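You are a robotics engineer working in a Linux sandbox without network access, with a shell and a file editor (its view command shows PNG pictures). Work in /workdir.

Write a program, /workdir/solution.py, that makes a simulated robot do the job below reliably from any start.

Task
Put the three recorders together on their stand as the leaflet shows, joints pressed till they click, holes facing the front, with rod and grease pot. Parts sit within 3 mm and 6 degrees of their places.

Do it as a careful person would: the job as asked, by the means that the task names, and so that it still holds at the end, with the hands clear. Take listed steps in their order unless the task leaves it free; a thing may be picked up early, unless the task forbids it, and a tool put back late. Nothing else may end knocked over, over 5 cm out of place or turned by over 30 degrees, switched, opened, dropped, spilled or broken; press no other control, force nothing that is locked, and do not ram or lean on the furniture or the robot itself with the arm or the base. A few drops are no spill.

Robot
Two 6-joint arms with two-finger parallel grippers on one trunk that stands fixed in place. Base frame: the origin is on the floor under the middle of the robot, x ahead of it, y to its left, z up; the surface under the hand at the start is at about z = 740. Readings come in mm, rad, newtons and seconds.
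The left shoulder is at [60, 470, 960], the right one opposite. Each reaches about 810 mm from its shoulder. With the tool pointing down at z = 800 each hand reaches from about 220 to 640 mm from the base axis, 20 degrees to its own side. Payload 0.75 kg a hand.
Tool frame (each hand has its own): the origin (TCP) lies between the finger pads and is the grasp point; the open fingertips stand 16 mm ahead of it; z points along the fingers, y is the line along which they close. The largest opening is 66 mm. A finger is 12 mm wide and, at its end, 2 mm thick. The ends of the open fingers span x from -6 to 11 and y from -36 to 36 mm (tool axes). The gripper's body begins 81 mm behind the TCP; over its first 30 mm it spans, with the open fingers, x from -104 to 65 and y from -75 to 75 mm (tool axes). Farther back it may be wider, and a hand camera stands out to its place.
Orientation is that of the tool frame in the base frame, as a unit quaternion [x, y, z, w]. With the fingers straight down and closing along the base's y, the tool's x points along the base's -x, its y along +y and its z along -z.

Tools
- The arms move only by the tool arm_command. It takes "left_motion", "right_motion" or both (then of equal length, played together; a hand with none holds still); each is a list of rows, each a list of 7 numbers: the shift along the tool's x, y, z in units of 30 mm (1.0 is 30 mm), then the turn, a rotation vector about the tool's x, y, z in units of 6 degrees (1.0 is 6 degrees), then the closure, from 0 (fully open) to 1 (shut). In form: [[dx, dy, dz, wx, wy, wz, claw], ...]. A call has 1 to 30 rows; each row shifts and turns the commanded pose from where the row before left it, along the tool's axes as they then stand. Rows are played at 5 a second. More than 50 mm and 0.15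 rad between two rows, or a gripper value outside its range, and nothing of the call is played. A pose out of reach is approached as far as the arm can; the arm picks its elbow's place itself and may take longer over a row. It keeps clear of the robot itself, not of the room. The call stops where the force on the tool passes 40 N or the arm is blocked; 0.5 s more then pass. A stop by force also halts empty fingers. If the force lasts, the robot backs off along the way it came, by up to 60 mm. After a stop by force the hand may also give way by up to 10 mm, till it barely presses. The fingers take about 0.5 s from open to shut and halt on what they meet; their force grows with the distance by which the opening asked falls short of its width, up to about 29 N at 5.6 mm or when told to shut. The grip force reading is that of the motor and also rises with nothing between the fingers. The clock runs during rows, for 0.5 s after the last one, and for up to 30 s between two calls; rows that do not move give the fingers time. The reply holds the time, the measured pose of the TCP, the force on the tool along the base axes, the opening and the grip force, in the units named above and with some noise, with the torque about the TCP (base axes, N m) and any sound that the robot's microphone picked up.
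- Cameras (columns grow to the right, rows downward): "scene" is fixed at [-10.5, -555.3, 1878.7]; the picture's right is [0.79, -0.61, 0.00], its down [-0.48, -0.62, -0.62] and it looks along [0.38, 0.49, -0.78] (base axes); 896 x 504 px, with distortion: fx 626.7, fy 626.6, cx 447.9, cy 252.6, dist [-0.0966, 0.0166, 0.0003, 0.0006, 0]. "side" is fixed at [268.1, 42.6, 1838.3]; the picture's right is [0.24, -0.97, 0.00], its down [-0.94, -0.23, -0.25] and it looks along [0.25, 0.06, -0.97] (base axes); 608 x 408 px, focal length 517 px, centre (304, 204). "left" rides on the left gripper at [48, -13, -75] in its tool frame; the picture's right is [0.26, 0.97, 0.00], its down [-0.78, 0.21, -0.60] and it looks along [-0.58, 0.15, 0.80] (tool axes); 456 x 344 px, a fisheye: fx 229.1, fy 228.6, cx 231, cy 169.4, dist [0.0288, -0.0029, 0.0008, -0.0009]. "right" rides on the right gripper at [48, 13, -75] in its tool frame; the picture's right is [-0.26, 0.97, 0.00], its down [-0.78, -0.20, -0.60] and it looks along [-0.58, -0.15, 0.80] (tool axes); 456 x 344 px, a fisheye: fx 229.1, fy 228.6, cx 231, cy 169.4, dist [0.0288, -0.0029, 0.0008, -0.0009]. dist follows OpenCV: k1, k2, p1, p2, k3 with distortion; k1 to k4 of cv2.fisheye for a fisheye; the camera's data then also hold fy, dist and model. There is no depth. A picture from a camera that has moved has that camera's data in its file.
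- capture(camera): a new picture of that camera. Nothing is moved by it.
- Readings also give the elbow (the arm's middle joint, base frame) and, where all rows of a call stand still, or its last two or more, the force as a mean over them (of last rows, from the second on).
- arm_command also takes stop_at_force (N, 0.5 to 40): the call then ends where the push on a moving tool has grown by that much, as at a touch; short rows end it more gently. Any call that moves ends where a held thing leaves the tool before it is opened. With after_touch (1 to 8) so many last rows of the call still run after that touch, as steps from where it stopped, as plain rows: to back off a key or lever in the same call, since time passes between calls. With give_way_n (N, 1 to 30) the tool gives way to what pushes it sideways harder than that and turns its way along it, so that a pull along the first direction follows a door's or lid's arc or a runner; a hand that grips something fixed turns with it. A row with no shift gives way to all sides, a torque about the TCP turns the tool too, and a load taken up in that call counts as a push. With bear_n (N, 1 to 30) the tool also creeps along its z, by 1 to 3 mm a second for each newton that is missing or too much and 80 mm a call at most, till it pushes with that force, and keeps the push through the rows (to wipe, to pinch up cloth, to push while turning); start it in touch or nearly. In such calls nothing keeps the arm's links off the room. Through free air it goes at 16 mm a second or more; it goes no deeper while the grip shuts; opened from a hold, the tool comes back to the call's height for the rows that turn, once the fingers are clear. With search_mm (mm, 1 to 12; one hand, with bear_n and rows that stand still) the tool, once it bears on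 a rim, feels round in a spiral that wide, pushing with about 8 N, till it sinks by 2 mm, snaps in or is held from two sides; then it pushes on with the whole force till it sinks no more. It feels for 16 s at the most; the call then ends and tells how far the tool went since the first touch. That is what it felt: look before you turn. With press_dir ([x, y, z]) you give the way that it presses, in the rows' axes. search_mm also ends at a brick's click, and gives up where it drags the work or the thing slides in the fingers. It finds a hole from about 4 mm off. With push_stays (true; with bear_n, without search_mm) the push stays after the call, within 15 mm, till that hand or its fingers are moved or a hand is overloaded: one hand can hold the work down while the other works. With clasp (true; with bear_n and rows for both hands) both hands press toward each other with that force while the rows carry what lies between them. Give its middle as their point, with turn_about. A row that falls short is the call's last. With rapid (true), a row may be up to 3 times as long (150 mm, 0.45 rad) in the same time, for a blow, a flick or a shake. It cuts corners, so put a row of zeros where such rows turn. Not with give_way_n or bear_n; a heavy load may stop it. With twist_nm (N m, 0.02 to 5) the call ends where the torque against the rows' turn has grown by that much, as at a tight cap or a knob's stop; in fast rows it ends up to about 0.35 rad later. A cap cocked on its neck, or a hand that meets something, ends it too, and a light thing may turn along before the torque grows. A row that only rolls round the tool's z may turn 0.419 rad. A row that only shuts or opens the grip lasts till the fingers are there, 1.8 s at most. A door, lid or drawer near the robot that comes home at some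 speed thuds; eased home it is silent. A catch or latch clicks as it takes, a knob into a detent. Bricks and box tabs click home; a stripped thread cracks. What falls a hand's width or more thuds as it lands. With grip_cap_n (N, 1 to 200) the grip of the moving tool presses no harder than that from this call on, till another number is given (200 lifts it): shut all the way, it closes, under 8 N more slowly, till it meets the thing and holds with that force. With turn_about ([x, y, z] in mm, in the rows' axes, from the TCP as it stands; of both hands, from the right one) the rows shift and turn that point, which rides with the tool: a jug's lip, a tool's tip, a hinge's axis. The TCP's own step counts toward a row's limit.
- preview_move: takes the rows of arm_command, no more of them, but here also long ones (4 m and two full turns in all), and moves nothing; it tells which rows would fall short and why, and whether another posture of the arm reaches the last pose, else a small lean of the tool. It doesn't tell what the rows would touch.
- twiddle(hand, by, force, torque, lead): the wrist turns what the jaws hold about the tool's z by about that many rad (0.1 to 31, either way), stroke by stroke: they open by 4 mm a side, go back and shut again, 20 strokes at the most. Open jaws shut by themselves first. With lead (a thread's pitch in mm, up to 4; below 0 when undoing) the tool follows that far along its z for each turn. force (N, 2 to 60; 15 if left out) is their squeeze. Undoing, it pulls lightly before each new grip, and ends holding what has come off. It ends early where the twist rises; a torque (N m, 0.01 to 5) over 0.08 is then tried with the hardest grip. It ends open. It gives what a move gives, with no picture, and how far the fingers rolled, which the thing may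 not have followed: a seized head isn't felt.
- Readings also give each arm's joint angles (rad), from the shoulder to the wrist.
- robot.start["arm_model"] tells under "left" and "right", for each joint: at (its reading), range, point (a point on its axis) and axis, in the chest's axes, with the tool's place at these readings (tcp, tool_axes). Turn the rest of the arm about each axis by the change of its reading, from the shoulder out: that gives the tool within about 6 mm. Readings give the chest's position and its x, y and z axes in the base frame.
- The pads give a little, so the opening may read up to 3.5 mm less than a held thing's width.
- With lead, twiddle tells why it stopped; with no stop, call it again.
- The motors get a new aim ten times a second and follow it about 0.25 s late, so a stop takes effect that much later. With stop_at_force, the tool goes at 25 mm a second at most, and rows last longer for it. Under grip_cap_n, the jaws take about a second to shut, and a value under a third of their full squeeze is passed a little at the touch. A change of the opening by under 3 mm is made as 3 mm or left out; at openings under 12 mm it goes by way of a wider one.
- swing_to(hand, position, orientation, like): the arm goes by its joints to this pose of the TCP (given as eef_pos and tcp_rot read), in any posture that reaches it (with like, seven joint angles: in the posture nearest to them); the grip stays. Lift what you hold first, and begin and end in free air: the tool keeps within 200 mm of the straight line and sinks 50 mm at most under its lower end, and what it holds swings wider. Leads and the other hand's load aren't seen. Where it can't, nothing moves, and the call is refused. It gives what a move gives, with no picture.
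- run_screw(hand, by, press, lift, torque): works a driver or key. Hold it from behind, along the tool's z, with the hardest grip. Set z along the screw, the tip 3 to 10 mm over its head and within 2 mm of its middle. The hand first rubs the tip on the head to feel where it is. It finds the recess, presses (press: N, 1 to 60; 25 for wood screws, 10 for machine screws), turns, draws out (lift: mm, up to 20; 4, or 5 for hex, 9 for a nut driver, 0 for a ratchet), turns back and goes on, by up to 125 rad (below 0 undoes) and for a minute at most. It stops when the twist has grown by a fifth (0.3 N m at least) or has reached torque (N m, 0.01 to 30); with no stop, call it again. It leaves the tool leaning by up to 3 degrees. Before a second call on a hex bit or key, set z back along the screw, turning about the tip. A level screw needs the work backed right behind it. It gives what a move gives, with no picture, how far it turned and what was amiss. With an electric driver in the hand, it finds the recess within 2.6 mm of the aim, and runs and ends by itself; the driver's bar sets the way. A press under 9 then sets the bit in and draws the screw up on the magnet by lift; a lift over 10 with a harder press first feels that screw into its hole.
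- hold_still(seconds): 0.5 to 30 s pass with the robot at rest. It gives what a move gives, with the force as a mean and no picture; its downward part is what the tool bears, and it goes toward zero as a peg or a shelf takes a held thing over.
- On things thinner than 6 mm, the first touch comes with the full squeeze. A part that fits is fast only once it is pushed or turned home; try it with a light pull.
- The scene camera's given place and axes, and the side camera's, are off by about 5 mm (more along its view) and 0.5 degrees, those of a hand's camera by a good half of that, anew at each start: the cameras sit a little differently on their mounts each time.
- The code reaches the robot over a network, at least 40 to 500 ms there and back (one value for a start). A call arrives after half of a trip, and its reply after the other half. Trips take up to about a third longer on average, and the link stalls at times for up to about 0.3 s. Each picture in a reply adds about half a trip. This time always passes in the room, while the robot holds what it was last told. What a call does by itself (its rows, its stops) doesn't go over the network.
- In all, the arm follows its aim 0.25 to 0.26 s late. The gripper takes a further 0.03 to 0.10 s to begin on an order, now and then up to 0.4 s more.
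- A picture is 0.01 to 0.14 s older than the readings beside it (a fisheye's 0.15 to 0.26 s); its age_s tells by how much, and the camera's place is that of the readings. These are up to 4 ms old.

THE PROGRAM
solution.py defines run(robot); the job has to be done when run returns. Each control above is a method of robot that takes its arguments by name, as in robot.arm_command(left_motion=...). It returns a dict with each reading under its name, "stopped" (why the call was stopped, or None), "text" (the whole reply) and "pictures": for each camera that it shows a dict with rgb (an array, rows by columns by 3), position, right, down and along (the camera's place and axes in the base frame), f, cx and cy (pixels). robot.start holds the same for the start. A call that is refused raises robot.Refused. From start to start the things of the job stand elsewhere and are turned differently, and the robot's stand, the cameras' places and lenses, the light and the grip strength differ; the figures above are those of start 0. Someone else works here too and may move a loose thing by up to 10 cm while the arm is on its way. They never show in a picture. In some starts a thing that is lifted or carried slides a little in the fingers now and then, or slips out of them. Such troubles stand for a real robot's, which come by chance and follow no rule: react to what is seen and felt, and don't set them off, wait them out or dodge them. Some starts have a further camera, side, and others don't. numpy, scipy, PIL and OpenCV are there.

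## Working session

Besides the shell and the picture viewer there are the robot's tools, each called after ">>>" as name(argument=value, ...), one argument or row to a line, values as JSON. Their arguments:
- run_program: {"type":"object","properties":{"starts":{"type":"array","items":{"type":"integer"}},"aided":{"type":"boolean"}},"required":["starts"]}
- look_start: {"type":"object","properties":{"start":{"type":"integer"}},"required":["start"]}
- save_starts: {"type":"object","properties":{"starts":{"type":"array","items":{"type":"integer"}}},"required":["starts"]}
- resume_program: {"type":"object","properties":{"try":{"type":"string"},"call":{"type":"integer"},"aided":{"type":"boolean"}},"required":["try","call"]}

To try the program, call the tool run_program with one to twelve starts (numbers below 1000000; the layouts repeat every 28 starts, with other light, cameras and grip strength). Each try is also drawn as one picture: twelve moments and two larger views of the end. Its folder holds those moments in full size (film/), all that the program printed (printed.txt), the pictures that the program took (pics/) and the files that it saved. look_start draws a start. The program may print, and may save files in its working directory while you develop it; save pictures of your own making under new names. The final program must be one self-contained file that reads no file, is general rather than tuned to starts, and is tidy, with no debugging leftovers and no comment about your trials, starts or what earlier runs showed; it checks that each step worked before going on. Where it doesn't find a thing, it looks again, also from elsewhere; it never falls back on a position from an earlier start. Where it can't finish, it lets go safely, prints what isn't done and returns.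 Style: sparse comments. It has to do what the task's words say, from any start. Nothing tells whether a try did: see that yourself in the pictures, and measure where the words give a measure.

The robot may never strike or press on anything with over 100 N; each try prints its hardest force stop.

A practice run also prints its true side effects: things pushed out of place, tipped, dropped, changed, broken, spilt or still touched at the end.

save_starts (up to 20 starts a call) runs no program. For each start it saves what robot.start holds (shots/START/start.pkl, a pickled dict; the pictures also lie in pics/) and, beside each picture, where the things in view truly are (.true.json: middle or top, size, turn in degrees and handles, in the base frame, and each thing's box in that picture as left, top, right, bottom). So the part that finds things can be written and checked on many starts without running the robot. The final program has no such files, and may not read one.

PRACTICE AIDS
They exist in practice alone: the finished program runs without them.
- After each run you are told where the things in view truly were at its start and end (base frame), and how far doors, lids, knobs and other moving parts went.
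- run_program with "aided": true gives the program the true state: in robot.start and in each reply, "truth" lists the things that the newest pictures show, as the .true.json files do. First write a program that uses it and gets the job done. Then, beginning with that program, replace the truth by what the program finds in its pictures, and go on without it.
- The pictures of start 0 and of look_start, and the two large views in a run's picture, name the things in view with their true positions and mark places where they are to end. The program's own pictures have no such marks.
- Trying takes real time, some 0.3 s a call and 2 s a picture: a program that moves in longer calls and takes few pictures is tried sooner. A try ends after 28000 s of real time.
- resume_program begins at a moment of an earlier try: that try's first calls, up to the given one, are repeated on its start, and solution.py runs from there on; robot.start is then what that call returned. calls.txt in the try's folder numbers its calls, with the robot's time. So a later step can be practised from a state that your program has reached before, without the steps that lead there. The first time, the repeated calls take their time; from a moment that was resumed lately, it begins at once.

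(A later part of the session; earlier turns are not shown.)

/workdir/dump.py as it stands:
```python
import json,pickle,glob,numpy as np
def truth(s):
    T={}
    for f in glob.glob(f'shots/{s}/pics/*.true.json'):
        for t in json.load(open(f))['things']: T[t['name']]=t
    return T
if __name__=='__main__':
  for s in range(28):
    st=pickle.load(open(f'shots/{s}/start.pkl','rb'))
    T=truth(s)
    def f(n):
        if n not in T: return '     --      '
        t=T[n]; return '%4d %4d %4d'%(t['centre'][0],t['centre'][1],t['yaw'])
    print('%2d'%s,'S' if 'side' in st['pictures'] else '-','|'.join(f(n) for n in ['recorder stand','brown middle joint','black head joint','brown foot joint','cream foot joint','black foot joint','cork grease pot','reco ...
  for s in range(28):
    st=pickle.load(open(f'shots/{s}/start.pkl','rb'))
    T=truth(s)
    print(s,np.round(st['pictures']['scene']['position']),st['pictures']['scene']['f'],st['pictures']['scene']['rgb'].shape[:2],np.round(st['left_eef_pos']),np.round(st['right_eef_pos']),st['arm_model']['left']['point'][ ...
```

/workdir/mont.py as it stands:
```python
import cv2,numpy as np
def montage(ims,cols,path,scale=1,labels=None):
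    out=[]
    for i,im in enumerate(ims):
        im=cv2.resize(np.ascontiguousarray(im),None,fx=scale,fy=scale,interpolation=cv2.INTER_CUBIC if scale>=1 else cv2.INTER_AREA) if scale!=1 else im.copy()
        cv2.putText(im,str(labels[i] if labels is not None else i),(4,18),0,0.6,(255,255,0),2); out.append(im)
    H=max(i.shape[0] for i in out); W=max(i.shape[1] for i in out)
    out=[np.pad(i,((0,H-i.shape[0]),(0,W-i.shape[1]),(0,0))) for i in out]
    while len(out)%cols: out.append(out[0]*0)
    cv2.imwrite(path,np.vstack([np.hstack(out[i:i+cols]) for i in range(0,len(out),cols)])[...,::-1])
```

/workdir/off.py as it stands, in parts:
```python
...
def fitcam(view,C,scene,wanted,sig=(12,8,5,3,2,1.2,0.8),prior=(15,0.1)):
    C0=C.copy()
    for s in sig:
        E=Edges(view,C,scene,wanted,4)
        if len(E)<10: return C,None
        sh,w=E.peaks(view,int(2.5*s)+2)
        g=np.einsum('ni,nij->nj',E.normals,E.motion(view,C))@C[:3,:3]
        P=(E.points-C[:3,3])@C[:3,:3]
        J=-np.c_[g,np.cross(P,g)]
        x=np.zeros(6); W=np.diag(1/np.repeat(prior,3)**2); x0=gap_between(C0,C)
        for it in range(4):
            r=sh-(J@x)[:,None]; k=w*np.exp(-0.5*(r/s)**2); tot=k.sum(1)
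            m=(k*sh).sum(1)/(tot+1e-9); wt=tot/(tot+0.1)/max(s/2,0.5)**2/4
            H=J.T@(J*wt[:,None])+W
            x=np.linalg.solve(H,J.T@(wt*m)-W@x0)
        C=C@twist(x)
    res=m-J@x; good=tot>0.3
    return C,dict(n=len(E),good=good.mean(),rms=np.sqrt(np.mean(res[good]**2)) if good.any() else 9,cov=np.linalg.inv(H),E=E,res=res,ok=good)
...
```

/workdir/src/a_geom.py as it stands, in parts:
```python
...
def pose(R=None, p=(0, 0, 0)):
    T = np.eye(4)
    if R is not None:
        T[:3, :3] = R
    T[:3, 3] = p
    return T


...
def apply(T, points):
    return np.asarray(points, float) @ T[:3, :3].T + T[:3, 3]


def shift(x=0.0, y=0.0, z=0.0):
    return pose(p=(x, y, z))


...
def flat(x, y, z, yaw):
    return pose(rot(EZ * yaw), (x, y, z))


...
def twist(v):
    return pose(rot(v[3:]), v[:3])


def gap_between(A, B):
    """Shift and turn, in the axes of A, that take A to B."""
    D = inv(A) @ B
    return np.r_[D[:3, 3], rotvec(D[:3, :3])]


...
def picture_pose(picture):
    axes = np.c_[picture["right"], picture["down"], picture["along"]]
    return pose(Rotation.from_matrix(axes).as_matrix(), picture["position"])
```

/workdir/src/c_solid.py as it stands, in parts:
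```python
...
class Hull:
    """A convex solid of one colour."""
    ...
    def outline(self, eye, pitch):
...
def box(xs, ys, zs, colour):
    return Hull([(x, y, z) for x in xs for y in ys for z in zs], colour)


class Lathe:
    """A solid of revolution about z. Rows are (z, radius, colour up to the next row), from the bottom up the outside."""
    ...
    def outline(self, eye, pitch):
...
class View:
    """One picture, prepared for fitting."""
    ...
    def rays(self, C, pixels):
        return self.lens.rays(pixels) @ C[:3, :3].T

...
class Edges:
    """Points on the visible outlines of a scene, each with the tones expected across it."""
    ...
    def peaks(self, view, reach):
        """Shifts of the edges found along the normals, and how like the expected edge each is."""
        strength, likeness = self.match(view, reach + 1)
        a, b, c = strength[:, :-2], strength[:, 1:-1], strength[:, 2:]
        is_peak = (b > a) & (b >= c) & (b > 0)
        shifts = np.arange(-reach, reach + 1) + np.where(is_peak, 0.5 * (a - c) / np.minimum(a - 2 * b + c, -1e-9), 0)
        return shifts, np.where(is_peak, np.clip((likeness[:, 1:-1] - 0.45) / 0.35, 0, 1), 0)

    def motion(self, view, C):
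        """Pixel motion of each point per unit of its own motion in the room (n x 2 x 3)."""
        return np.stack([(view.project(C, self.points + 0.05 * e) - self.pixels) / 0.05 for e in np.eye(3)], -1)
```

>>> run_program(
  starts=[1,2,9],
  aided=true,
)

```text
start 1: the program ran to its end; ended at 234 s after 256 calls; force stops 0; side effects: none; picture: runs/006_start1/film.png
truly, at the start (base frame, mm): recorder stand middle [438.0, 157.0, 783.0], turned -29.0 degrees; brown foot joint middle [444.0, -247.0, 792.0], turned 167.0 degrees; cream foot joint middle [404.0, 571.0, 776.0], turned -133.0 degrees; black foot joint middle [519.0, -294.0, 767.0], turned -127.0 degrees; cleaning rod middle [425.0, -180.0, 772.0], turned -87.0 degrees; cork grease pot middle [610.0, 569.0, 750.0], turned -94.0 degrees; brown middle joint middle [420.0, -71.0, 772.0], turned -87.0 degrees; brown head joint middle [440.0, 463.0, 772.0], turned -119.0 degrees; cream middle joint middle [422.0, -126.0, 772.0], turned -87.0 degrees; cream head joint middle [375.0, 345.0, 772.0], turned -119.0 degrees; black middle joint middle [417.0, -16.0, 772.0], turned -87.0 degrees; black head joint middle [406.0, 402.0, 772.0], turned -119.0 degrees; long felted rest middle [424.0, -94.0, 756.0], turned -87.0 degrees; short felted rest middle [407.0, 404.0, 755.0], turned -119.0 degrees
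truly, at the end (base frame, mm): recorder stand middle [438.0, 157.0, 783.0], turned -29.0 degrees; brown foot joint middle [444.0, -247.0, 792.0], turned 167.0 degrees; cream foot joint middle [404.0, 571.0, 776.0], turned -133.0 degrees; black foot joint middle [519.0, -294.0, 767.0], turned -127.0 degrees; cleaning rod middle [425.0, -180.0, 772.0], turned -87.0 degrees; cork grease pot middle [610.0, 569.0, 750.0], turned -94.0 degrees; brown middle joint middle [420.0, -71.0, 772.0], turned -87.0 degrees; brown head joint middle [440.0, 463.0, 772.0], turned -119.0 degrees; cream middle joint middle [422.0, -126.0, 772.0], turned -87.0 degrees; cream head joint middle [375.0, 345.0, 772.0], turned -119.0 degrees; black middle joint middle [417.0, -16.0, 772.0], turned -87.0 degrees; black head joint middle [406.0, 402.0, 772.0], turned -119.0 degrees; long felted rest middle [424.0, -94.0, 756.0], turned -87.0 degrees
real time 192.15508699417114

start 2: the program ran to its end; ended at 266 s after 256 calls; force stops 0; side effects: none; picture: runs/006_start2/film.png
truly, at the start (base frame, mm): recorder stand middle [552.0, 94.0, 783.0], turned -119.0 degrees; brown foot joint middle [422.0, -331.0, 792.0], turned -82.0 degrees; cream foot joint middle [337.0, 469.0, 776.0], turned -156.0 degrees; black foot joint middle [529.0, -365.0, 767.0], turned -65.0 degrees; cleaning rod middle [557.0, -255.0, 772.0], turned -90.0 degrees; cork grease pot middle [533.0, 549.0, 750.0], turned -107.0 degrees; brown middle joint middle [557.0, -145.0, 772.0], turned -90.0 degrees; brown head joint middle [584.0, 425.0, 772.0], turned -88.0 degrees; cream middle joint middle [557.0, -200.0, 772.0], turned -90.0 degrees; cream head joint middle [589.0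, 290.0, 772.0], turned -88.0 degrees; black middle joint middle [557.0, -90.0, 772.0], turned -90.0 degrees; black head joint middle [587.0, 355.0, 772.0], turned -88.0 degrees; long felted rest middle [560.0, -169.0, 756.0], turned -90.0 degrees; short felted rest middle [587.0, 358.0, 755.0], turned -88.0 degrees
truly, at the end (base frame, mm): recorder stand middle [552.0, 94.0, 783.0], turned -119.0 degrees; brown foot joint middle [422.0, -331.0, 792.0], turned -82.0 degrees; cream foot joint middle [337.0, 469.0, 776.0], turned -156.0 degrees; black foot joint middle [529.0, -365.0, 767.0], turned -65.0 degrees; cleaning rod middle [557.0, -255.0, 772.0], turned -90.0 degrees; cork grease pot middle [533.0, 549.0, 750.0], turned -107.0 degrees; brown middle joint middle [557.0, -145.0, 772.0], turned -90.0 degrees; brown head joint middle [584.0, 425.0, 772.0], turned -88.0 degrees; cream middle joint middle [557.0, -200.0, 772.0], turned -90.0 degrees; cream head joint middle [589.0, 290.0, 772.0], turned -88.0 degrees; black middle joint middle [557.0, -90.0, 772.0], turned -90.0 degrees; black head joint middle [587.0, 355.0, 772.0], turned -88.0 degrees
real time 208.28195476531982

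start 9: the program ran to its end; ended at 259 s after 256 calls; force stops 0; side effects: none; picture: runs/006_start9/film.png
truly, at the start (base frame, mm): recorder stand middle [467.0, 141.0, 783.0], turned -91.0 degrees; brown foot joint middle [331.0, -189.0, 792.0], turned -138.0 degrees; cream foot joint middle [402.0, 570.0, 776.0], turned 121.0 degrees; black foot joint middle [550.0, -294.0, 767.0], turned -72.0 degrees; cleaning rod middle [517.0, -217.0, 772.0], turned -90.0 degrees; cork grease pot middle [604.0, 581.0, 750.0], turned -126.0 degrees; brown middle joint middle [517.0, -108.0, 772.0], turned -90.0 degrees; brown head joint middle [485.0, 457.0, 772.0], turned -97.0 degrees; cream middle joint middle [516.0, -163.0, 772.0], turned -90.0 degrees; cream head joint middle [469.0, 323.0, 772.0], turned -97.0 degrees; black middle joint middle [516.0, -53.0, 772.0], turned -90.0 degrees; black head joint middle [477.0, 388.0, 772.0], turned -97.0 degrees; short felted rest middle [477.0, 390.0, 755.0], turned -97.0 degrees; long felted rest middle [519.0, -131.0, 756.0], turned -90.0 degrees
truly, at the end (base frame, mm): recorder stand middle [467.0, 141.0, 783.0], turned -91.0 degrees; brown foot joint middle [331.0, -189.0, 792.0], turned -138.0 degrees; cream foot joint middle [402.0, 570.0, 776.0], turned 121.0 degrees; black foot joint middle [550.0, -294.0, 767.0], turned -72.0 degrees; cleaning rod middle [517.0, -217.0, 772.0], turned -90.0 degrees; cork grease pot middle [604.0, 581.0, 750.0], turned -126.0 degrees; brown middle joint middle [517.0, -108.0, 772.0], turned -90.0 degrees; brown head joint middle [485.0, 457.0, 772.0], turned -97.0 degrees; cream middle joint middle [516.0, -163.0, 772.0], turned -90.0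 degrees; cream head joint middle [469.0, 323.0, 772.0], turned -97.0 degrees; black middle joint middle [516.0, -53.0, 772.0], turned -90.0 degrees; black head joint middle [477.0, 388.0, 772.0], turned -97.0 degrees
real time 202.9387195110321
```

```bash
cd /workdir; ls runs; cat runs/*/printed.txt | grep real
```

```text
003_start13
004_start0
005_start0
006_start1
006_start2
006_start9
real time 192.15508699417114
real time 208.28195476531982
real time 202.9387195110321
```

```bash
cd /workdir; cat > t.py <<'E'
from off import *
L=pickle.load(open('runs/006_start9/log.pkl','rb'))['shots']
F=[s for s in L if s['tag']=='finger']
print([(s['cam'],s['read'][s['cam']+'_finger_gap']) for s in F])
ims=[]
for i in (0,2,4,5):
    im=cv2.resize(np.clip(F[i]['pic']['rgb']*1.5,0,255).astype(np.uint8)[80:],None,fx=2,fy=2,interpolation=cv2.INTER_CUBIC)
    ims.append(im)
montage(ims,2,'v/a.png')
E
python3 t.py
```

```text
[('left', 66.0), ('left', 50.0), ('left', 33.0), ('left', 20.0), ('left', 10.0), ('left', 0.0), ('left', 66.0), ('right', 66.0), ('right', 50.0), ('right', 33.0), ('right', 20.0), ('right', 10.0), ('right', 0.0), ('right', 65.5)]
```

View /workdir/v/a.png

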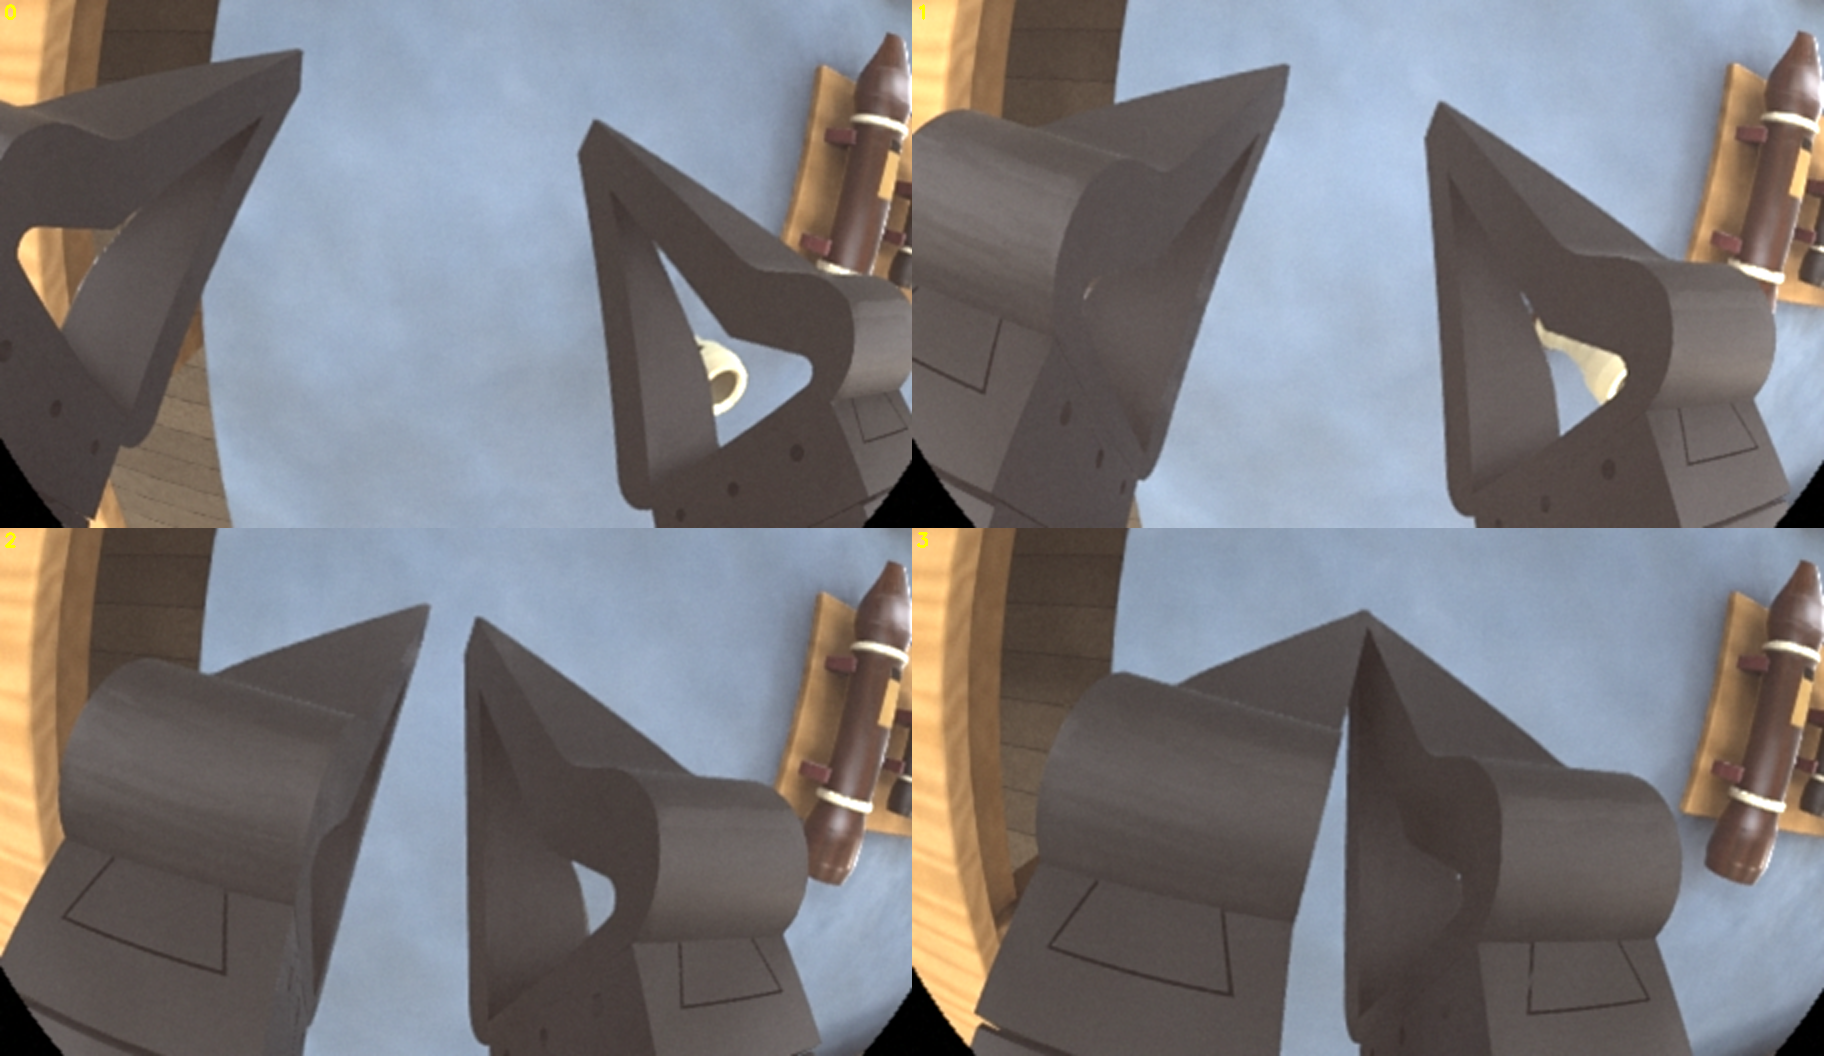

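```bash
cd /workdir; cat > t.py <<'E'
from off import *
L=pickle.load(open('runs/006_start9/log.pkl','rb'))['shots']
F=[s for s in L if s['tag']=='finger']
def TT(s): h=s['cam']; return pose(Rotation.from_quat(s['read'][h+'_tcp_rot']).as_matrix(),s['read'][h+'_eef_pos'])
for h in HANDS:
    M=[]
    for run in ('006_start1','006_start2','006_start9'):
        for s in pickle.load(open(f'runs/{run}/log.pkl','rb'))['shots']:
            if s['cam']==h: M.append(gap_between(np.eye(4),inv(TT(s))@picture_pose(s['pic'])))
    M=np.array(M); print(h,[round(x,4) for x in M.mean(0)],M.std(0)*[1,1,1,1000,1000,1000], np.abs(np.diff(M[:7],axis=0)).mean(0))
    if h=='left': mount=twist(M.mean(0))
v=View('left',F[0]['pic'])
def tri(side,obs):
    A=np.zeros((3,3)); b=np.zeros(3); R=[]
    for gap,(x,y) in obs:
        d=v.rays(mount,np.array([[(x+.5)/2-.5,(y+.5)/2-.5+80]]))[0]; o=mount[:3,3]-EY*side*gap/2
        P=np.eye(3)-np.outer(d,d); A+=P; b+=P@o; R.append((P,o))
    p=np.linalg.solve(A,b); return p*[1,side,1],[round(np.linalg.norm(P@(p-o)),2) for P,o in R]
print('L tip a',tri(-1,[(66,(302,50)),(33,(377,65)),(10,(430,76))]))
print('L tip b',tri(-1,[(66,(299,90)),(33,(372,103))]))
print('L low',tri(-1,[(66,(135,445)),(33,(233,478)),(10,(310,497))]))
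print('R tip a',tri(1,[(66,(597,120)),(33,(528,101)),(10,(478,89))]))
print('R tip b',tri(1,[(66,(579,153)),(33,(513,137)),(10,(465,125))]))
print('R low',tri(1,[(66,(635,510)),(33,(548,515)),(10,(480,515))]))
print('R bump',tri(1,[(66,(755,268)),(33,(653,250)),(10,(572,238)),(0,(515,225))]))
print('R bump base in',tri(1,[(66,(833,403)),(33,(735,408)),(10,(634,414)),(0,(566,413))]))
print('R bump base out',tri(1,[(33,(858,396)),(10,(785,404)),(0,(745,408))]))
print('R top cross',tri(1,[(33,(745,258)),(10,(697,247)),(0,(657,239))]))
print('R low out',tri(1,[(33,(878,497)),(10,(820,515))]))
print('L bump base in',tri(-1,[(33,(142,335)),(10,(296,376)),(0,(383,394))]))
print('L bump base out',tri(-1,[(10,(68,312)),(0,(128,331))]))
print('L top cross',tri(-1,[(33,(135,124)),(10,(212,147)),(0,(262,157))]))
E
python3 t.py
```

```text
left [np.float64(48.2441), np.float64(-12.6304), np.float64(-74.4996), np.float64(-0.5437), np.float64(-0.4183), np.float64(1.2638)] [0.64 0.73 0.38 1.1  1.12 0.83] [0.11 0.08 0.22 0.   0.   0.  ]
right [np.float64(48.1765), np.float64(12.7432), np.float64(-74.1228), np.float64(-0.4486), np.float64(-0.5821), np.float64(1.7587)] [0.59 0.57 0.34 1.21 1.13 1.02] [0.2  0.15 0.14 0.   0.   0.  ]
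L tip a (array([ 8.46,  4.19, 14.89]), [np.float64(0.09), np.float64(0.05), np.float64(0.13)])
L tip b (array([-0.25,  3.62, 13.4 ]), [np.float64(0.23), np.float64(0.23)])
L low (array([-24.27,  11.3 , -58.44]), [np.float64(0.3), np.float64(0.13), np.float64(0.28)])
R tip a (array([ 8.76, -3.86, 13.8 ]), [np.float64(0.08), np.float64(0.19), np.float64(0.11)])
R tip b (array([-1.03, -4.06, 14.48]), [np.float64(0.06), np.float64(0.11), np.float64(0.12)])
R low (array([-24.39,   4.35, -58.51]), [np.float64(0.05), np.float64(0.11), np.float64(0.06)])
R bump (array([ 19.7 ,   0.89, -40.62]), [np.float64(0.07), np.float64(0.35), np.float64(0.83), np.float64(0.48)])
R bump base in (array([ 19.92,   2.98, -60.62]), [np.float64(0.29), np.float64(0.27), np.float64(0.42), np.float64(0.34)])
R bump base out (array([ 25.54,  14.24, -63.2 ]), [np.float64(0.06), np.float64(0.1), np.float64(0.06)])
R top cross (array([ 16.68,  22.23, -34.75]), [np.float64(0.49), np.float64(0.97), np.float64(0.54)])
R low out (array([ 17.9 ,  23.88, -72.17]), [np.float64(0.32), np.float64(0.32)])
L bump base in (array([ 20.79,  10.84, -61.02]), [np.float64(0.15), np.float64(0.4), np.float64(0.26)])
L bump base out (array([ 22.01,  27.56, -61.8 ]), [np.float64(0.1), np.float64(0.1)])
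L top cross (array([ 18.04,  27.21, -35.87]), [np.float64(0.47), np.float64(0.65), np.float64(0.38)])
```

```bash
cd /workdir; cat > t.py <<'E'
from off import *
from dump import truth
import collections
A=collections.defaultdict(list)
for s in range(28):
    T=truth(s)
    for rest,names in (('long felted rest',['black middle joint','brown middle joint','cream middle joint','cleaning rod']),('short felted rest',['brown head joint','black head joint','cream head joint'])):
        if rest not in T: continue
        R=flat(*T[rest]['centre'][:2],740,T[rest]['yaw']*DEG)
        for n in names:
            if n in T: A[n].append(np.r_[apply(inv(R),T[n]['centre']),T[n]['yaw']-T[rest]['yaw'],T[n]['tilt']])
for n,a in A.items(): print(n,np.mean(a,0),np.std(a,0))
E
python3 t.py
cat > shapes.py <<'E'
"""Parametric shapes for the offline fit."""
from off import *
P=dict(
 stand_h=24, peg0_x=-90,peg1_x=-15,peg2_x=47, peg_y=0, peg0_r=7.5,peg1_r=5.6,peg2_r=4.6, peg1_h=65,peg2_h=55,peg_taper=5,peg_tip=0.8,
 ring_x=100,ring_y=-23,ring_ro=19.5,ring_ri=16.5,ring_h=32, sock_x=102,sock_y=28,sock_ro=7.5,sock_ri=4,sock_h=62,
 stand_a=125,stand_b=55, long_a=106.5,long_b=110,short_a=97.5,short_b=65,board_h=6,
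 kr1=0.765,kr2=0.62,kl1=0.69,kl2=0.523, 
 mid_body=193,mid_t0=16,mid_t1=20,mid_r0=12.7,mid_r1=14.5,mid_c0=10.4,mid_c1=12,
 foot_l=105,f_ringh=3.5,f_ringr=20,f_r1=18.3,f_z2=20,f_r2=13.8,f_z3=42,f_r3=11.8,f_z4=58,f_r4=12.8,f_z5=80,f_r5=17,f_z6=93,f_r6=17,f_r7=14.8,f_sock=10.8,
 head_l=178,h_r0=15.5,h_z1=12,h_r1=18.4,h_z2=27,h_r2=18.4,h_z3=42,h_r3=15.8,h_z4=46,h_ring=17,h_r4=15.5,h_z5=125,h_r5=15.5,h_z6=129.5,h_r6=16,h_z7=141,h_r7=17.5,h_z8=160,h_r8=14,h_r9=8,h_sock=12.3,
 rod_r=2.6,rod_z=168,rod_hr=7,rod_l=225, pot_r=14.3,pot_z=14,pot_lr=15,pot_h=21,
 mx0=-78.5,mx1=-23.5,mx2=31.5,mx3=86,my=-3,hx0=-67.5,hx1=2.5,hx2=67.5,hy=0,lie_z=31.7,
 ta_x=9,ta_z=15,tb_x=-0.7,tb_z=15,tip_y=0,lo_x=-24.3,lo_y=7.8,to_x=18,to_y=24,
)
SIZES=('brown','cream','black')
def scales(p,i): return (1,p['kr1'],p['kr2'])[i],(1,p['kl1'],p['kl2'])[i]
def foot(p,i):
    kr,kl=scales(p,i); c=SIZES[i]; t='brown' if c=='cream' else 'cream'; L=p['foot_l']*kl
    rows=[(0,8*kr,t),(0,p['f_ringr']*kr,t),(p['f_ringh']*kr,p['f_ringr']*kr,t),(p['f_ringh']*kr,p['f_r1']*kr,c)]
    rows+=[(p[f'f_z{k}']*kl,p[f'f_r{k}']*kr,c) for k in range(2,7)]+[(L,p['f_r7']*kr,c),(L,p['f_sock']*kr,'dark'),(L-16*kr,p['f_sock']*kr,'dark'),(L-16*kr,0,'dark')]
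    return [Lathe(rows)]
def middle(p,i):
    kr,kl=scales(p,i); c=SIZES[i]; a=p['mid_t0']*kr; b=a+p['mid_body']*kl; L=b+p['mid_t1']*kr
    return [Lathe([(0,0,'dark'),(0,7*kr,'cork'),(0,p['mid_c0']*kr,'cork'),(a,p['mid_c0']*kr,c),(a,p['mid_r0']*kr,c),(b,p['mid_r1']*kr,c),(b,p['mid_c1']*kr,'cork'),(L,p['mid_c1']*kr,'cork'),(L,8*kr,'dark'),(L,0,'dark')])]
def head(p,i):
    kr,kl=scales(p,i); c=SIZES[i]; t='brown' if c=='cream' else 'cream'
    Z=lambda k:p[f'h_z{k}']*kl; R=lambda k:p[f'h_r{k}']*kr; g=p['h_ring']*kr; L=p['head_l']*kl
    def band(a,b): m=(Z(a)+Z(b))/2; w=(p[f'h_z{b}']-p[f'h_z{a}'])*kr/2; return m-w,m+w
    z3,z4=band(3,4); z5,z6=band(5,6)
    return [Lathe([(20*kr,0,'dark'),(20*kr,p['h_sock']*kr,'dark'),(0,p['h_sock']*kr,c),(0,R(0),c),(Z(1),R(1),c),(Z(2),R(2),c),(z3,R(3),t),(z3,g,t),(z4,g,t),(z4,R(4),c),(z5,R(5),t),(z5,g,t),(z6,g,t),(z6,R(6),c),(Z(7),R(7),c),(Z(8),R(8),c),(L,R(9),c),(L,0,c)])]
def rod(p): return [Lathe([(0,0,'oak'),(0,p['rod_r'],'oak'),(p['rod_z'],p['rod_r'],'red'),(p['rod_z'],p['rod_hr']-2,'red'),(p['rod_z']+3,p['rod_hr'],'red'),(p['rod_l']-3,p['rod_hr'],'red'),(p['rod_l'],p['rod_hr']-2,'red'),(p['rod_l'],0,'red')])]
def pot(p): return [Lathe([(0,0,'pot'),(0,p['pot_r'],'pot'),(p['pot_z'],p['pot_r'],'lid'),(p['pot_z'],p['pot_lr'],'lid'),(p['pot_h'],p['pot_lr'],'lid'),(p['pot_h'],0,'lid')])]
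def stand(p):
    h=p['stand_h']; S=[box((-p['stand_a'],p['stand_a']),(-p['stand_b'],p['stand_b']),(0,h),'stand')]
    for i in range(3):
        r=p[f'peg{i}_r']; top=86 if i==0 else p[f'peg{i}_h']
        S.append(Lathe([(h,0,'peg'),(h,r,'peg'),(top-p['peg_taper'],r,'peg'),(top,r*p['peg_tip'],'peg'),(top,0,'peg')],(p[f'peg{i}_x'],p['peg_y'],0)))
    S.append(Lathe([(h,p['ring_ri'],'brass'),(h,p['ring_ro'],'brass'),(p['ring_h'],p['ring_ro'],'brass'),(p['ring_h'],p['ring_ri'],'brass'),(h,p['ring_ri'],'brass')],(p['ring_x'],p['ring_y'],0)))
    S.append(Lathe([(h,0,'brown'),(h,p['sock_ro'],'brown'),(p['sock_h']-1,p['sock_ro'],'brass'),(p['sock_h'],p['sock_ro'],'brass'),(p['sock_h'],p['sock_ri'],'dark'),(h+1,p['sock_ri'],'dark'),(h+1,0,'dark')],(p['sock_x'],p['sock_y'],0)))
    return S
def cradles(items): return [box((x-r-3.5,x+r+3.5),(y-4,y+4),(6,31.7-0.5*r),'felt') for x,r,ys in items for y in ys]
def long_rest(p): return [box((-p['long_a'],p['long_a']),(-p['long_b'],p['long_b']),(0,p['board_h']),'oak')]+cradles([(-78.5,9,(-40,36)),(-23.5,14,(-74,71)),(31.5,11,(-52,47)),(86,5,(-84,88))])
def short_rest(p): return [box((-p['short_a'],p['short_a']),(-p['short_b'],p['short_b']),(0,p['board_h']),'oak')]+cradles([(-67.5,16,(-30,28)),(2.5,10,(-15,15)),(67.5,12,(-19,19))])
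def lying(x,y,z,solids):
    L=solids[0].z.max()
    return pose(rot(-EX*np.pi/2),(x,y-L/2,z))
def finger(p,s):
    blade=[(p['ta_x'],p['tip_y'],p['ta_z']),(p['tb_x'],p['tip_y'],p['tb_z']),(p['ta_x'],p['tip_y']+1.5,p['ta_z']),(p['tb_x'],p['tip_y']+1.5,p['tb_z']),(p['lo_x'],p['lo_y'],-58.5),(-24,28,-58.5),(19.5,5,-40),(p['to_x'],p['to_y'],-35),(19,7,-60),(18,26,-60)]
    bump=[(19.5+11.5*np.cos(a),y,-50+11.5*np.sin(a)) for a in np.arange(10)*np.pi/5 for y in (4.5,27)]
    base=[(x,y,z) for x in (-24,22) for y in (7.5,30) for z in (-57,-84)]
    return [Hull(np.array(c)*(1,s,1),k) for c,k in ((blade,'finger'),(bump,'robot'),(base,'robot'))]
def build(p):
    S={'recorder stand':stand(p),'long felted rest':long_rest(p),'short felted rest':short_rest(p),'cleaning rod':rod(p),'cork grease pot':pot(p),'fingerL':finger(p,-1),'fingerR':finger(p,1)}
    for i,c in enumerate(SIZES):
        S[c+' foot joint']=foot(p,i); S[c+' middle joint']=middle(p,i); S[c+' head joint']=head(p,i)
    rel={}
    for n,x in (('black middle joint','mx0'),('brown middle joint','mx1'),('cream middle joint','mx2'),('cleaning rod','mx3')): rel[n]=('long felted rest',lying(p[x],p['my'] if x!='mx3' else p.get('ry',-3),p['lie_z'],S[n]))
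    for n,x in (('brown head joint','hx0'),('black head joint','hx1'),('cream head joint','hx2')): rel[n]=('short felted rest',lying(p[x],p['hy'],p['lie_z'],S[n]))
    return S,rel
E
```

```text
black middle joint [-78.56  -3.11  32.     0.    90.  ] [0.48 0.32 0.   0.   0.  ]
brown middle joint [-23.56  -2.5   32.     0.    90.  ] [0.46 0.35 0.   0.   0.  ]
cream middle joint [31.45 -3.2  32.    0.   90.  ] [0.48 0.45 0.   0.   0.  ]
cleaning rod [85.94 -2.73 32.    0.04 90.  ] [0.28 0.59 0.   0.2  0.  ]
brown head joint [-67.39  -0.07  32.     0.    90.  ] [0.44 0.46 0.   0.   0.  ]
black head joint [ 2.44 -0.   32.    0.   90.  ] [0.47 0.25 0.   0.   0.  ]
cream head joint [67.63 -0.01 32.    0.   90.  ] [0.43 0.52 0.   0.   0.  ]
```

```bash
cd /workdir; cat > ba.py <<'E'
from shapes import *
import shapes, json, os, time
from scipy.spatial import cKDTree
from dump import truth
FREE=['recorder stand','long felted rest','short felted rest','brown foot joint','cream foot joint','black foot joint','cork grease pot']
MOUNT={'left':twist(np.array([48.2,-12.7,-74.3,-0.5437,-0.4183,1.2638])),'right':twist(np.array([48.2,12.7,-74.3,-0.4486,-0.5821,1.7587]))}
RUNS=[('005_start0',0),('006_start1',1),('006_start2',2),('006_start9',9)]
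def load():
    G=[]
    for run,s in RUNS:
        D=pickle.load(open(f'runs/{run}/log.pkl','rb')); T=truth(s)
        g=dict(s=s,start=D['start'],T0={n:np.array([*T[n]['centre'][:2],T[n]['yaw']*DEG]) for n in FREE},shots=[],mount={h:np.zeros(6) for h in HANDS})
        g['T']={n:v.copy() for n,v in g['T0'].items()}
        for sh in D['shots']:
            g['shots'].append(dict(cam=sh['cam'],pic=sh['pic'],read=sh['read'],tag=sh['tag'],cmd=sh['cmd'],C=picture_pose(sh['pic'])))
        G.append(g)
    return G
def make_scene(g,sh,S,rel):
    names=[];scene=[]
    W={n:flat(v[0],v[1],740,v[2]) for n,v in g['T'].items()}
    for n in FREE: names.append(n); scene.append((S[n],W[n]))
    for n,(par,T) in rel.items(): names.append(n); scene.append((S[n],W[par]@T))
    h=sh['cam']
    if h in HANDS:
        tool=sh['C']@inv(MOUNT[h]@twist(g['mount'][h])); gap=sh['read'][h+'_finger_gap']
        for n,s in (('fingerL',-1),('fingerR',1)): names.append(n); scene.append((S[n],tool@shift(y=s*gap/2)))
    return names,scene
def allpts(solids,T,eye,pitch):
    return apply(T,np.concatenate([s.outline((eye-T[:3,3])@T[:3,:3],pitch)[0] for s in solids]))
def sig(solids): return np.concatenate([np.r_[s.corners.ravel(),getattr(s,'z',[]),getattr(s,'r',[])] for s in solids])
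if __name__=='__main__':
    p=dict(shapes.P)
    if os.path.exists('ba.pkl'):
        G,pp=pickle.load(open('ba.pkl','rb')); p.update({k:v for k,v in pp.items() if k in p})
    else:
        G=load(); S,rel=build(p)
        for g in G:
            for sh in g['shots']:
                v=View(sh['cam'],sh['pic']); names,scene=make_scene(g,sh,S,rel)
                best=None
                for sg in ((16,12,12,8,5,3,2,1.2),(25,20,16,12,8,5,3,2,1.2)):
                    C=v.read
                    for s in sg:
                        sh['C']=C; names,scene=make_scene(g,sh,S,rel)
                        C,info=fitcam(v,C,scene,range(14),sig=(s,),prior=(1+12/s,0.1))
                    if info and (best is None or info['good']>best[0]): best=(info['good'],C)
                    if best and best[0]>0.6: break
                sh['C']=best[1] if best else v.read; sh['good']=best[0] if best else 0
            print(g['s'],np.array([sh['good'] for sh in g['shots']]))
    keys=list(p); 
    for it in range(int(sys.argv[1])):
        t0=time.time()
        S,rel=build(p); pert=[]
        for k in keys:
            e=1e-5 if k[:2] in('kr','kl') or k=='peg_tip' else 1e-3
            S2,rel2=build({**p,k:p[k]+e})
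            pert.append((e,S2,rel2,[n for n in S if np.abs(sig(S[n])-sig(S2[n])).max()>1e-9 or (n in rel and np.abs(rel[n][1]-rel2[n][1]).max()>1e-9)]))
        K=len(keys); per=len(FREE)*3+12; N=K+per*len(G); H=np.zeros((N,N)); b=np.zeros(N); back=[]; allres=[]
        for gi,g in enumerate(G):
            o=K+per*gi
            for j,n in enumerate(FREE):
                w=1/np.array([0.3,0.3,0.3*DEG])**2; i=o+3*j+np.arange(3); H[i,i]+=w; b[i]+=w*(g['T0'][n]-g['T'][n])
            for j,h in enumerate(HANDS):
                w=1/np.repeat([2.5,0.3*DEG],3)**2; i=o+21+6*j+np.arange(6); H[i,i]+=w; b[i]-=w*g['mount'][h]
            for sh in g['shots']:
                v=View(sh['cam'],sh['pic']); C=sh['C']; names,scene=make_scene(g,sh,S,rel)
                E=Edges(v,C,scene,range(len(scene)),3)
                s_,w=E.peaks(v,4); sg=float(sys.argv[2]); k=w*np.exp(-0.5*(s_/sg)**2); tot=k.sum(1); m=(k*s_).sum(1)/(tot+1e-9); wt=tot/(tot+0.15)
                world=E.owner<14; sh['good']=(tot>0.3)[world].mean() if world.sum()>30 else 0; sh['n']=world.sum()
                if sh['good']<0.45: wt=wt*~world
                if sh['tag']!='finger': wt=wt*np.where(world,1,0.05)
                gw=np.einsum('ni,nij->nj',E.normals,E.motion(v,C)); gc=gw@C[:3,:3]; Pc=(E.points-C[:3,3])@C[:3,:3]
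                Jc=-np.c_[gc,np.cross(Pc,gc)]; J=np.zeros((len(E),N))
                for kk,n in enumerate(names):
                    i=np.flatnonzero(E.owner==kk)
                    if not len(i): continue
                    if n.startswith('finger'):
                        J[np.ix_(i,o+21+6*HANDS.index(sh['cam'])+np.arange(6))]=Jc[i]; Jc[i]=0
                    else:
                        par=rel[n][0] if n in rel else n; j=o+3*FREE.index(par); d=E.points[i,:2]-g['T'][par][:2]
                        J[i,j]=gw[i,0]; J[i,j+1]=gw[i,1]; J[i,j+2]=d[:,0]*gw[i,1]-d[:,1]*gw[i,0]
                    for ki,(e,S2,rel2,ch) in enumerate(pert):
                        if n in ch:
                            T=scene[kk][1] if n not in rel else scene[kk][1]@inv(rel[n][1])@rel2[n][1]
                            Q=allpts(S2[n],T,C[:3,3],3/v.lens.f[0]); dist,ii=cKDTree(Q).query(E.points[i])
                            J[i,ki]=np.where(dist<0.01,np.einsum('ij,ij->i',gw[i],Q[ii]-E.points[i])/e,0)
                wt=wt/0.7**2; x0=gap_between(v.read,C); Wc=np.diag(1/np.repeat([30,0.1],3)**2)
                A=Jc.T@(Jc*wt[:,None])+Wc; B=Jc.T@(J*wt[:,None]); bc=Jc.T@(wt*m)-Wc@x0; Ai=np.linalg.inv(A)
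                H+=J.T@(J*wt[:,None])-B.T@Ai@B; b+=J.T@(wt*m)-B.T@Ai@bc; back.append((sh,Ai,B,bc)); sh['cov']=Ai
                allres.append(m[(tot>0.3)&world])
        for i,k in enumerate(keys):
            w=1/(0.02 if k[:2] in('kr','kl') else 0.1 if k=='peg_tip' else 0.05 if k in('stand_a','stand_b') else 0.3 if k in ('lie_z','rod_l','head_l','foot_l') else 2)**2
            H[i,i]+=w; b[i]+=w*(shapes.P[k]-p[k])
        x=np.linalg.solve(H,b); sd=np.sqrt(np.diag(np.linalg.inv(H)))
        for i,k in enumerate(keys): p[k]+=x[i]
        for gi,g in enumerate(G):
            o=K+per*gi
            for j,n in enumerate(FREE): g['T'][n]=g['T'][n]+x[o+3*j:o+3*j+3]
            for j,h in enumerate(HANDS): g['mount'][h]=g['mount'][h]+x[o+21+6*j:o+27+6*j]
        for sh,Ai,B,bc in back: sh['C']=sh['C']@twist(Ai@(bc-B@x))
        r=np.concatenate(allres); print(it,len(r),r.std(),np.mean([sh['good'] for sh,*_ in back]),time.time()-t0,flush=True)
        pickle.dump((G,p),open('ba.pkl','wb'))
    print(', '.join('%s=%.*f(%.2f)'%(k,3 if k[0]=='k' else 1,p[k],sd[i]) for i,k in enumerate(keys)))
    for g in G: print(g['s'],[g['mount'][h]*[1,1,1,57,57,57] for h in HANDS],[sh['tag'][:1]+str(i) for i,sh in enumerate(g['shots']) if sh['good']<0.45])
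E
rm -f ba.pkl; export OMP_NUM_THREADS=1 OPENBLAS_NUM_THREADS=1; time python3 ba.py 4 1.5
```

```text
0 [0.66 0.72 0.64 0.58 0.73 0.64 0.7  0.75 0.75 0.66 0.61 0.83 0.84 0.74 0.7  0.84 0.74 0.93 0.72 0.83 0.77 0.93 0.83 0.66 0.69 0.61 0.69 0.68 0.67 0.81 0.7  0.71 0.69
 0.64 0.72 0.72 0.65 0.69 0.62]
1 [0.66 0.7  0.84 0.78 0.84 0.7  0.71 0.68 0.84 0.61 0.65 0.78 0.79 0.55 0.8  0.78 0.8  0.84 0.77 0.72 0.64 0.81 0.78 0.63 0.6  0.68 0.76 0.54 0.79 0.74 0.73 0.81 0.86
 0.8  0.78 0.78 0.8  0.69 0.65 0.71 0.66 0.74 0.81 0.7  0.76 0.95 0.95 0.92 0.85 0.85 0.81 0.95 0.68 0.64 0.75 0.69 0.72 0.78 0.71 0.77 0.68 0.71 0.67 0.67 0.75 0.66
 0.69 0.67 0.69 0.64 0.66 0.69 0.69 0.65 0.67 0.75 0.67 0.71 0.69 0.68 0.77 0.72 0.79 0.59 0.72 0.79 0.66 0.68]
2 [0.71 0.62 0.79 0.8  0.82 0.81 0.82 0.82 0.81 0.67 0.61 0.81 0.8  0.83 0.75 0.84 0.79 0.75 0.78 0.75 0.79 0.82 0.76 0.76 0.75 0.82 0.73 0.77 0.75 0.84 0.85 0.69 0.75
 0.65 0.76 0.79 0.78 0.74 0.81 0.83 0.84 0.82 0.69 0.88 0.84 0.81 0.81 0.81 0.86 0.84 0.79 0.84 0.76 0.72 0.65 0.75 0.7  0.73 0.71 0.71 0.71 0.69 0.7  0.7  0.71 0.66
 0.67 0.68 0.58 0.61 0.72 0.63 0.65 0.72 0.68 0.72 0.76 0.62 0.62 0.72 0.64 0.64 0.65 0.52 0.74 0.73 0.7  0.69]
9 [0.72 0.75 0.74 0.8  0.81 0.78 0.75 0.73 0.76 0.73 0.74 0.83 0.79 0.89 0.81 0.74 0.83 0.8  0.82 0.7  0.84 0.71 0.76 0.73 0.73 0.77 0.85 0.83 0.83 0.7  0.84 0.74 0.82
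 0.78 0.81 0.81 0.75 0.82 0.71 0.7  0.73 0.65 0.75 0.82 0.68 0.85 0.85 0.86 0.81 0.78 0.78 0.85 0.73 0.63 0.66 0.73 0.7  0.67 0.69 0.76 0.69 0.65 0.65 0.65 0.66 0.59
 0.66 0.62 0.6  0.68 0.63 0.69 0.64 0.7  0.63 0.67 0.62 0.74 0.7  0.6  0.71 0.66 0.68 0.71 0.69 0.69 0.68 0.72]
0 177133 0.7648074184918919 0.7653321286216594 28.80366563796997
1 182875 0.518187411166804 0.7866070635648489 27.813469171524048
2 182532 0.5144287581292218 0.7893372730354324 30.49148941040039
3 183678 0.5152729134363162 0.7896183808142416 29.92013645172119
stand_h=19.5(0.04), peg0_x=-87.6(0.03), peg1_x=-15.6(0.04), peg2_x=46.3(0.04), peg_y=0.5(0.02), peg0_r=7.0(0.02), peg1_r=5.3(0.02), peg2_r=4.2(0.02), peg1_h=66.3(0.13), peg2_h=55.2(0.14), peg_taper=7.1(0.10), peg_tip=0.3(0.01), ring_x=98.1(0.04), ring_y=-23.7(0.03), ring_ro=19.4(0.03), ring_ri=15.4(0.04), ring_h=28.1(0.08), sock_x=102.0(0.04), sock_y=28.1(0.04), sock_ro=8.3(0.02), sock_ri=2.8(0.07), sock_h=59.2(0.08), stand_a=123.4(0.02), stand_b=53.6(0.01), long_a=105.5(0.02), long_b=108.7(0.02), short_a=97.5(0.02), short_b=64.8(0.02), board_h=4.4(0.04), kr1=0.823(0.00), kr2=0.626(0.00), kl1=0.691(0.00), kl2=0.515(0.00), mid_body=187.0(0.05), mid_t0=16.8(0.04), mid_t1=20.9(0.06), mid_r0=11.7(0.02), mid_r1=13.8(0.02), mid_c0=9.7(0.03), mid_c1=11.9(0.03), foot_l=100.5(0.05), f_ringh=6.4(0.06), f_ringr=20.4(0.02), f_r1=18.8(0.02), f_z2=16.6(0.88), f_r2=14.9(0.23), f_z3=35.1(0.42), f_r3=10.9(0.06), f_z4=54.4(0.50), f_r4=11.5(0.08), f_z5=77.5(0.50), f_r5=16.0(0.08), f_z6=88.9(0.24), f_r6=17.0(0.03), f_r7=15.1(0.03), f_sock=10.1(0.02), head_l=177.0(0.06), h_r0=15.5(0.04), h_z1=9.9(0.22), h_r1=18.2(0.04), h_z2=27.6(0.41), h_r2=17.3(0.06), h_z3=41.8(0.03), h_r3=14.1(0.05), h_z4=46.1(0.03), h_ring=17.4(0.02), h_r4=14.7(0.03), h_z5=123.6(0.04), h_r5=15.0(0.02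), h_z6=127.8(0.04), h_r6=15.2(0.06), h_z7=140.9(0.23), h_r7=17.2(0.03), h_z8=155.3(0.43), h_r8=15.0(0.11), h_r9=8.4(0.04), h_sock=12.0(0.06), rod_r=3.0(0.02), rod_z=169.3(0.07), rod_hr=6.7(0.02), rod_l=221.1(0.09), pot_r=15.1(0.03), pot_z=13.2(0.09), pot_lr=14.9(0.04), pot_h=19.0(0.11), mx0=-77.4(0.02), mx1=-23.2(0.02), mx2=31.3(0.02), mx3=85.1(0.02), my=-2.9(0.03), hx0=-67.3(0.02), hx1=2.4(0.02), hx2=67.3(0.02), hy=0.9(0.02), lie_z=29.2(0.02), ta_x=8.6(0.65), ta_z=14.9(0.62), tb_x=0.1(0.65), tb_z=13.2(0.61), tip_y=0.3(0.02), lo_x=-24.3(0.64), lo_y=7.1(0.06), to_x=17.1(0.65), to_y=26.4(0.35)
0 [array([ 1.8 ,  0.58, -6.49, -0.46, -0.02, -0.16]), array([ 1.99,  2.43, -6.24, -0.52, -0.84,  0.9 ])] []
1 [array([-0.49, -0.93,  4.08, -0.46, -0.05, -0.08]), array([-0.75,  1.31, -5.02,  0.  ,  0.63,  0.12])] []
2 [array([-1.08,  0.85,  0.85, -0.47,  0.36, -0.16]), array([-1.59,  1.61, -0.5 ,  0.04,  0.6 ,  0.49])] []
9 [array([-0.45,  0.92,  0.51,  0.43,  2.07,  0.15]), array([ 1.39, -0.15, -1.53,  1.17, -0.53,  0.64])] []
real	2m52.322s
user	2m51.170s
sys	0m0.772s
```

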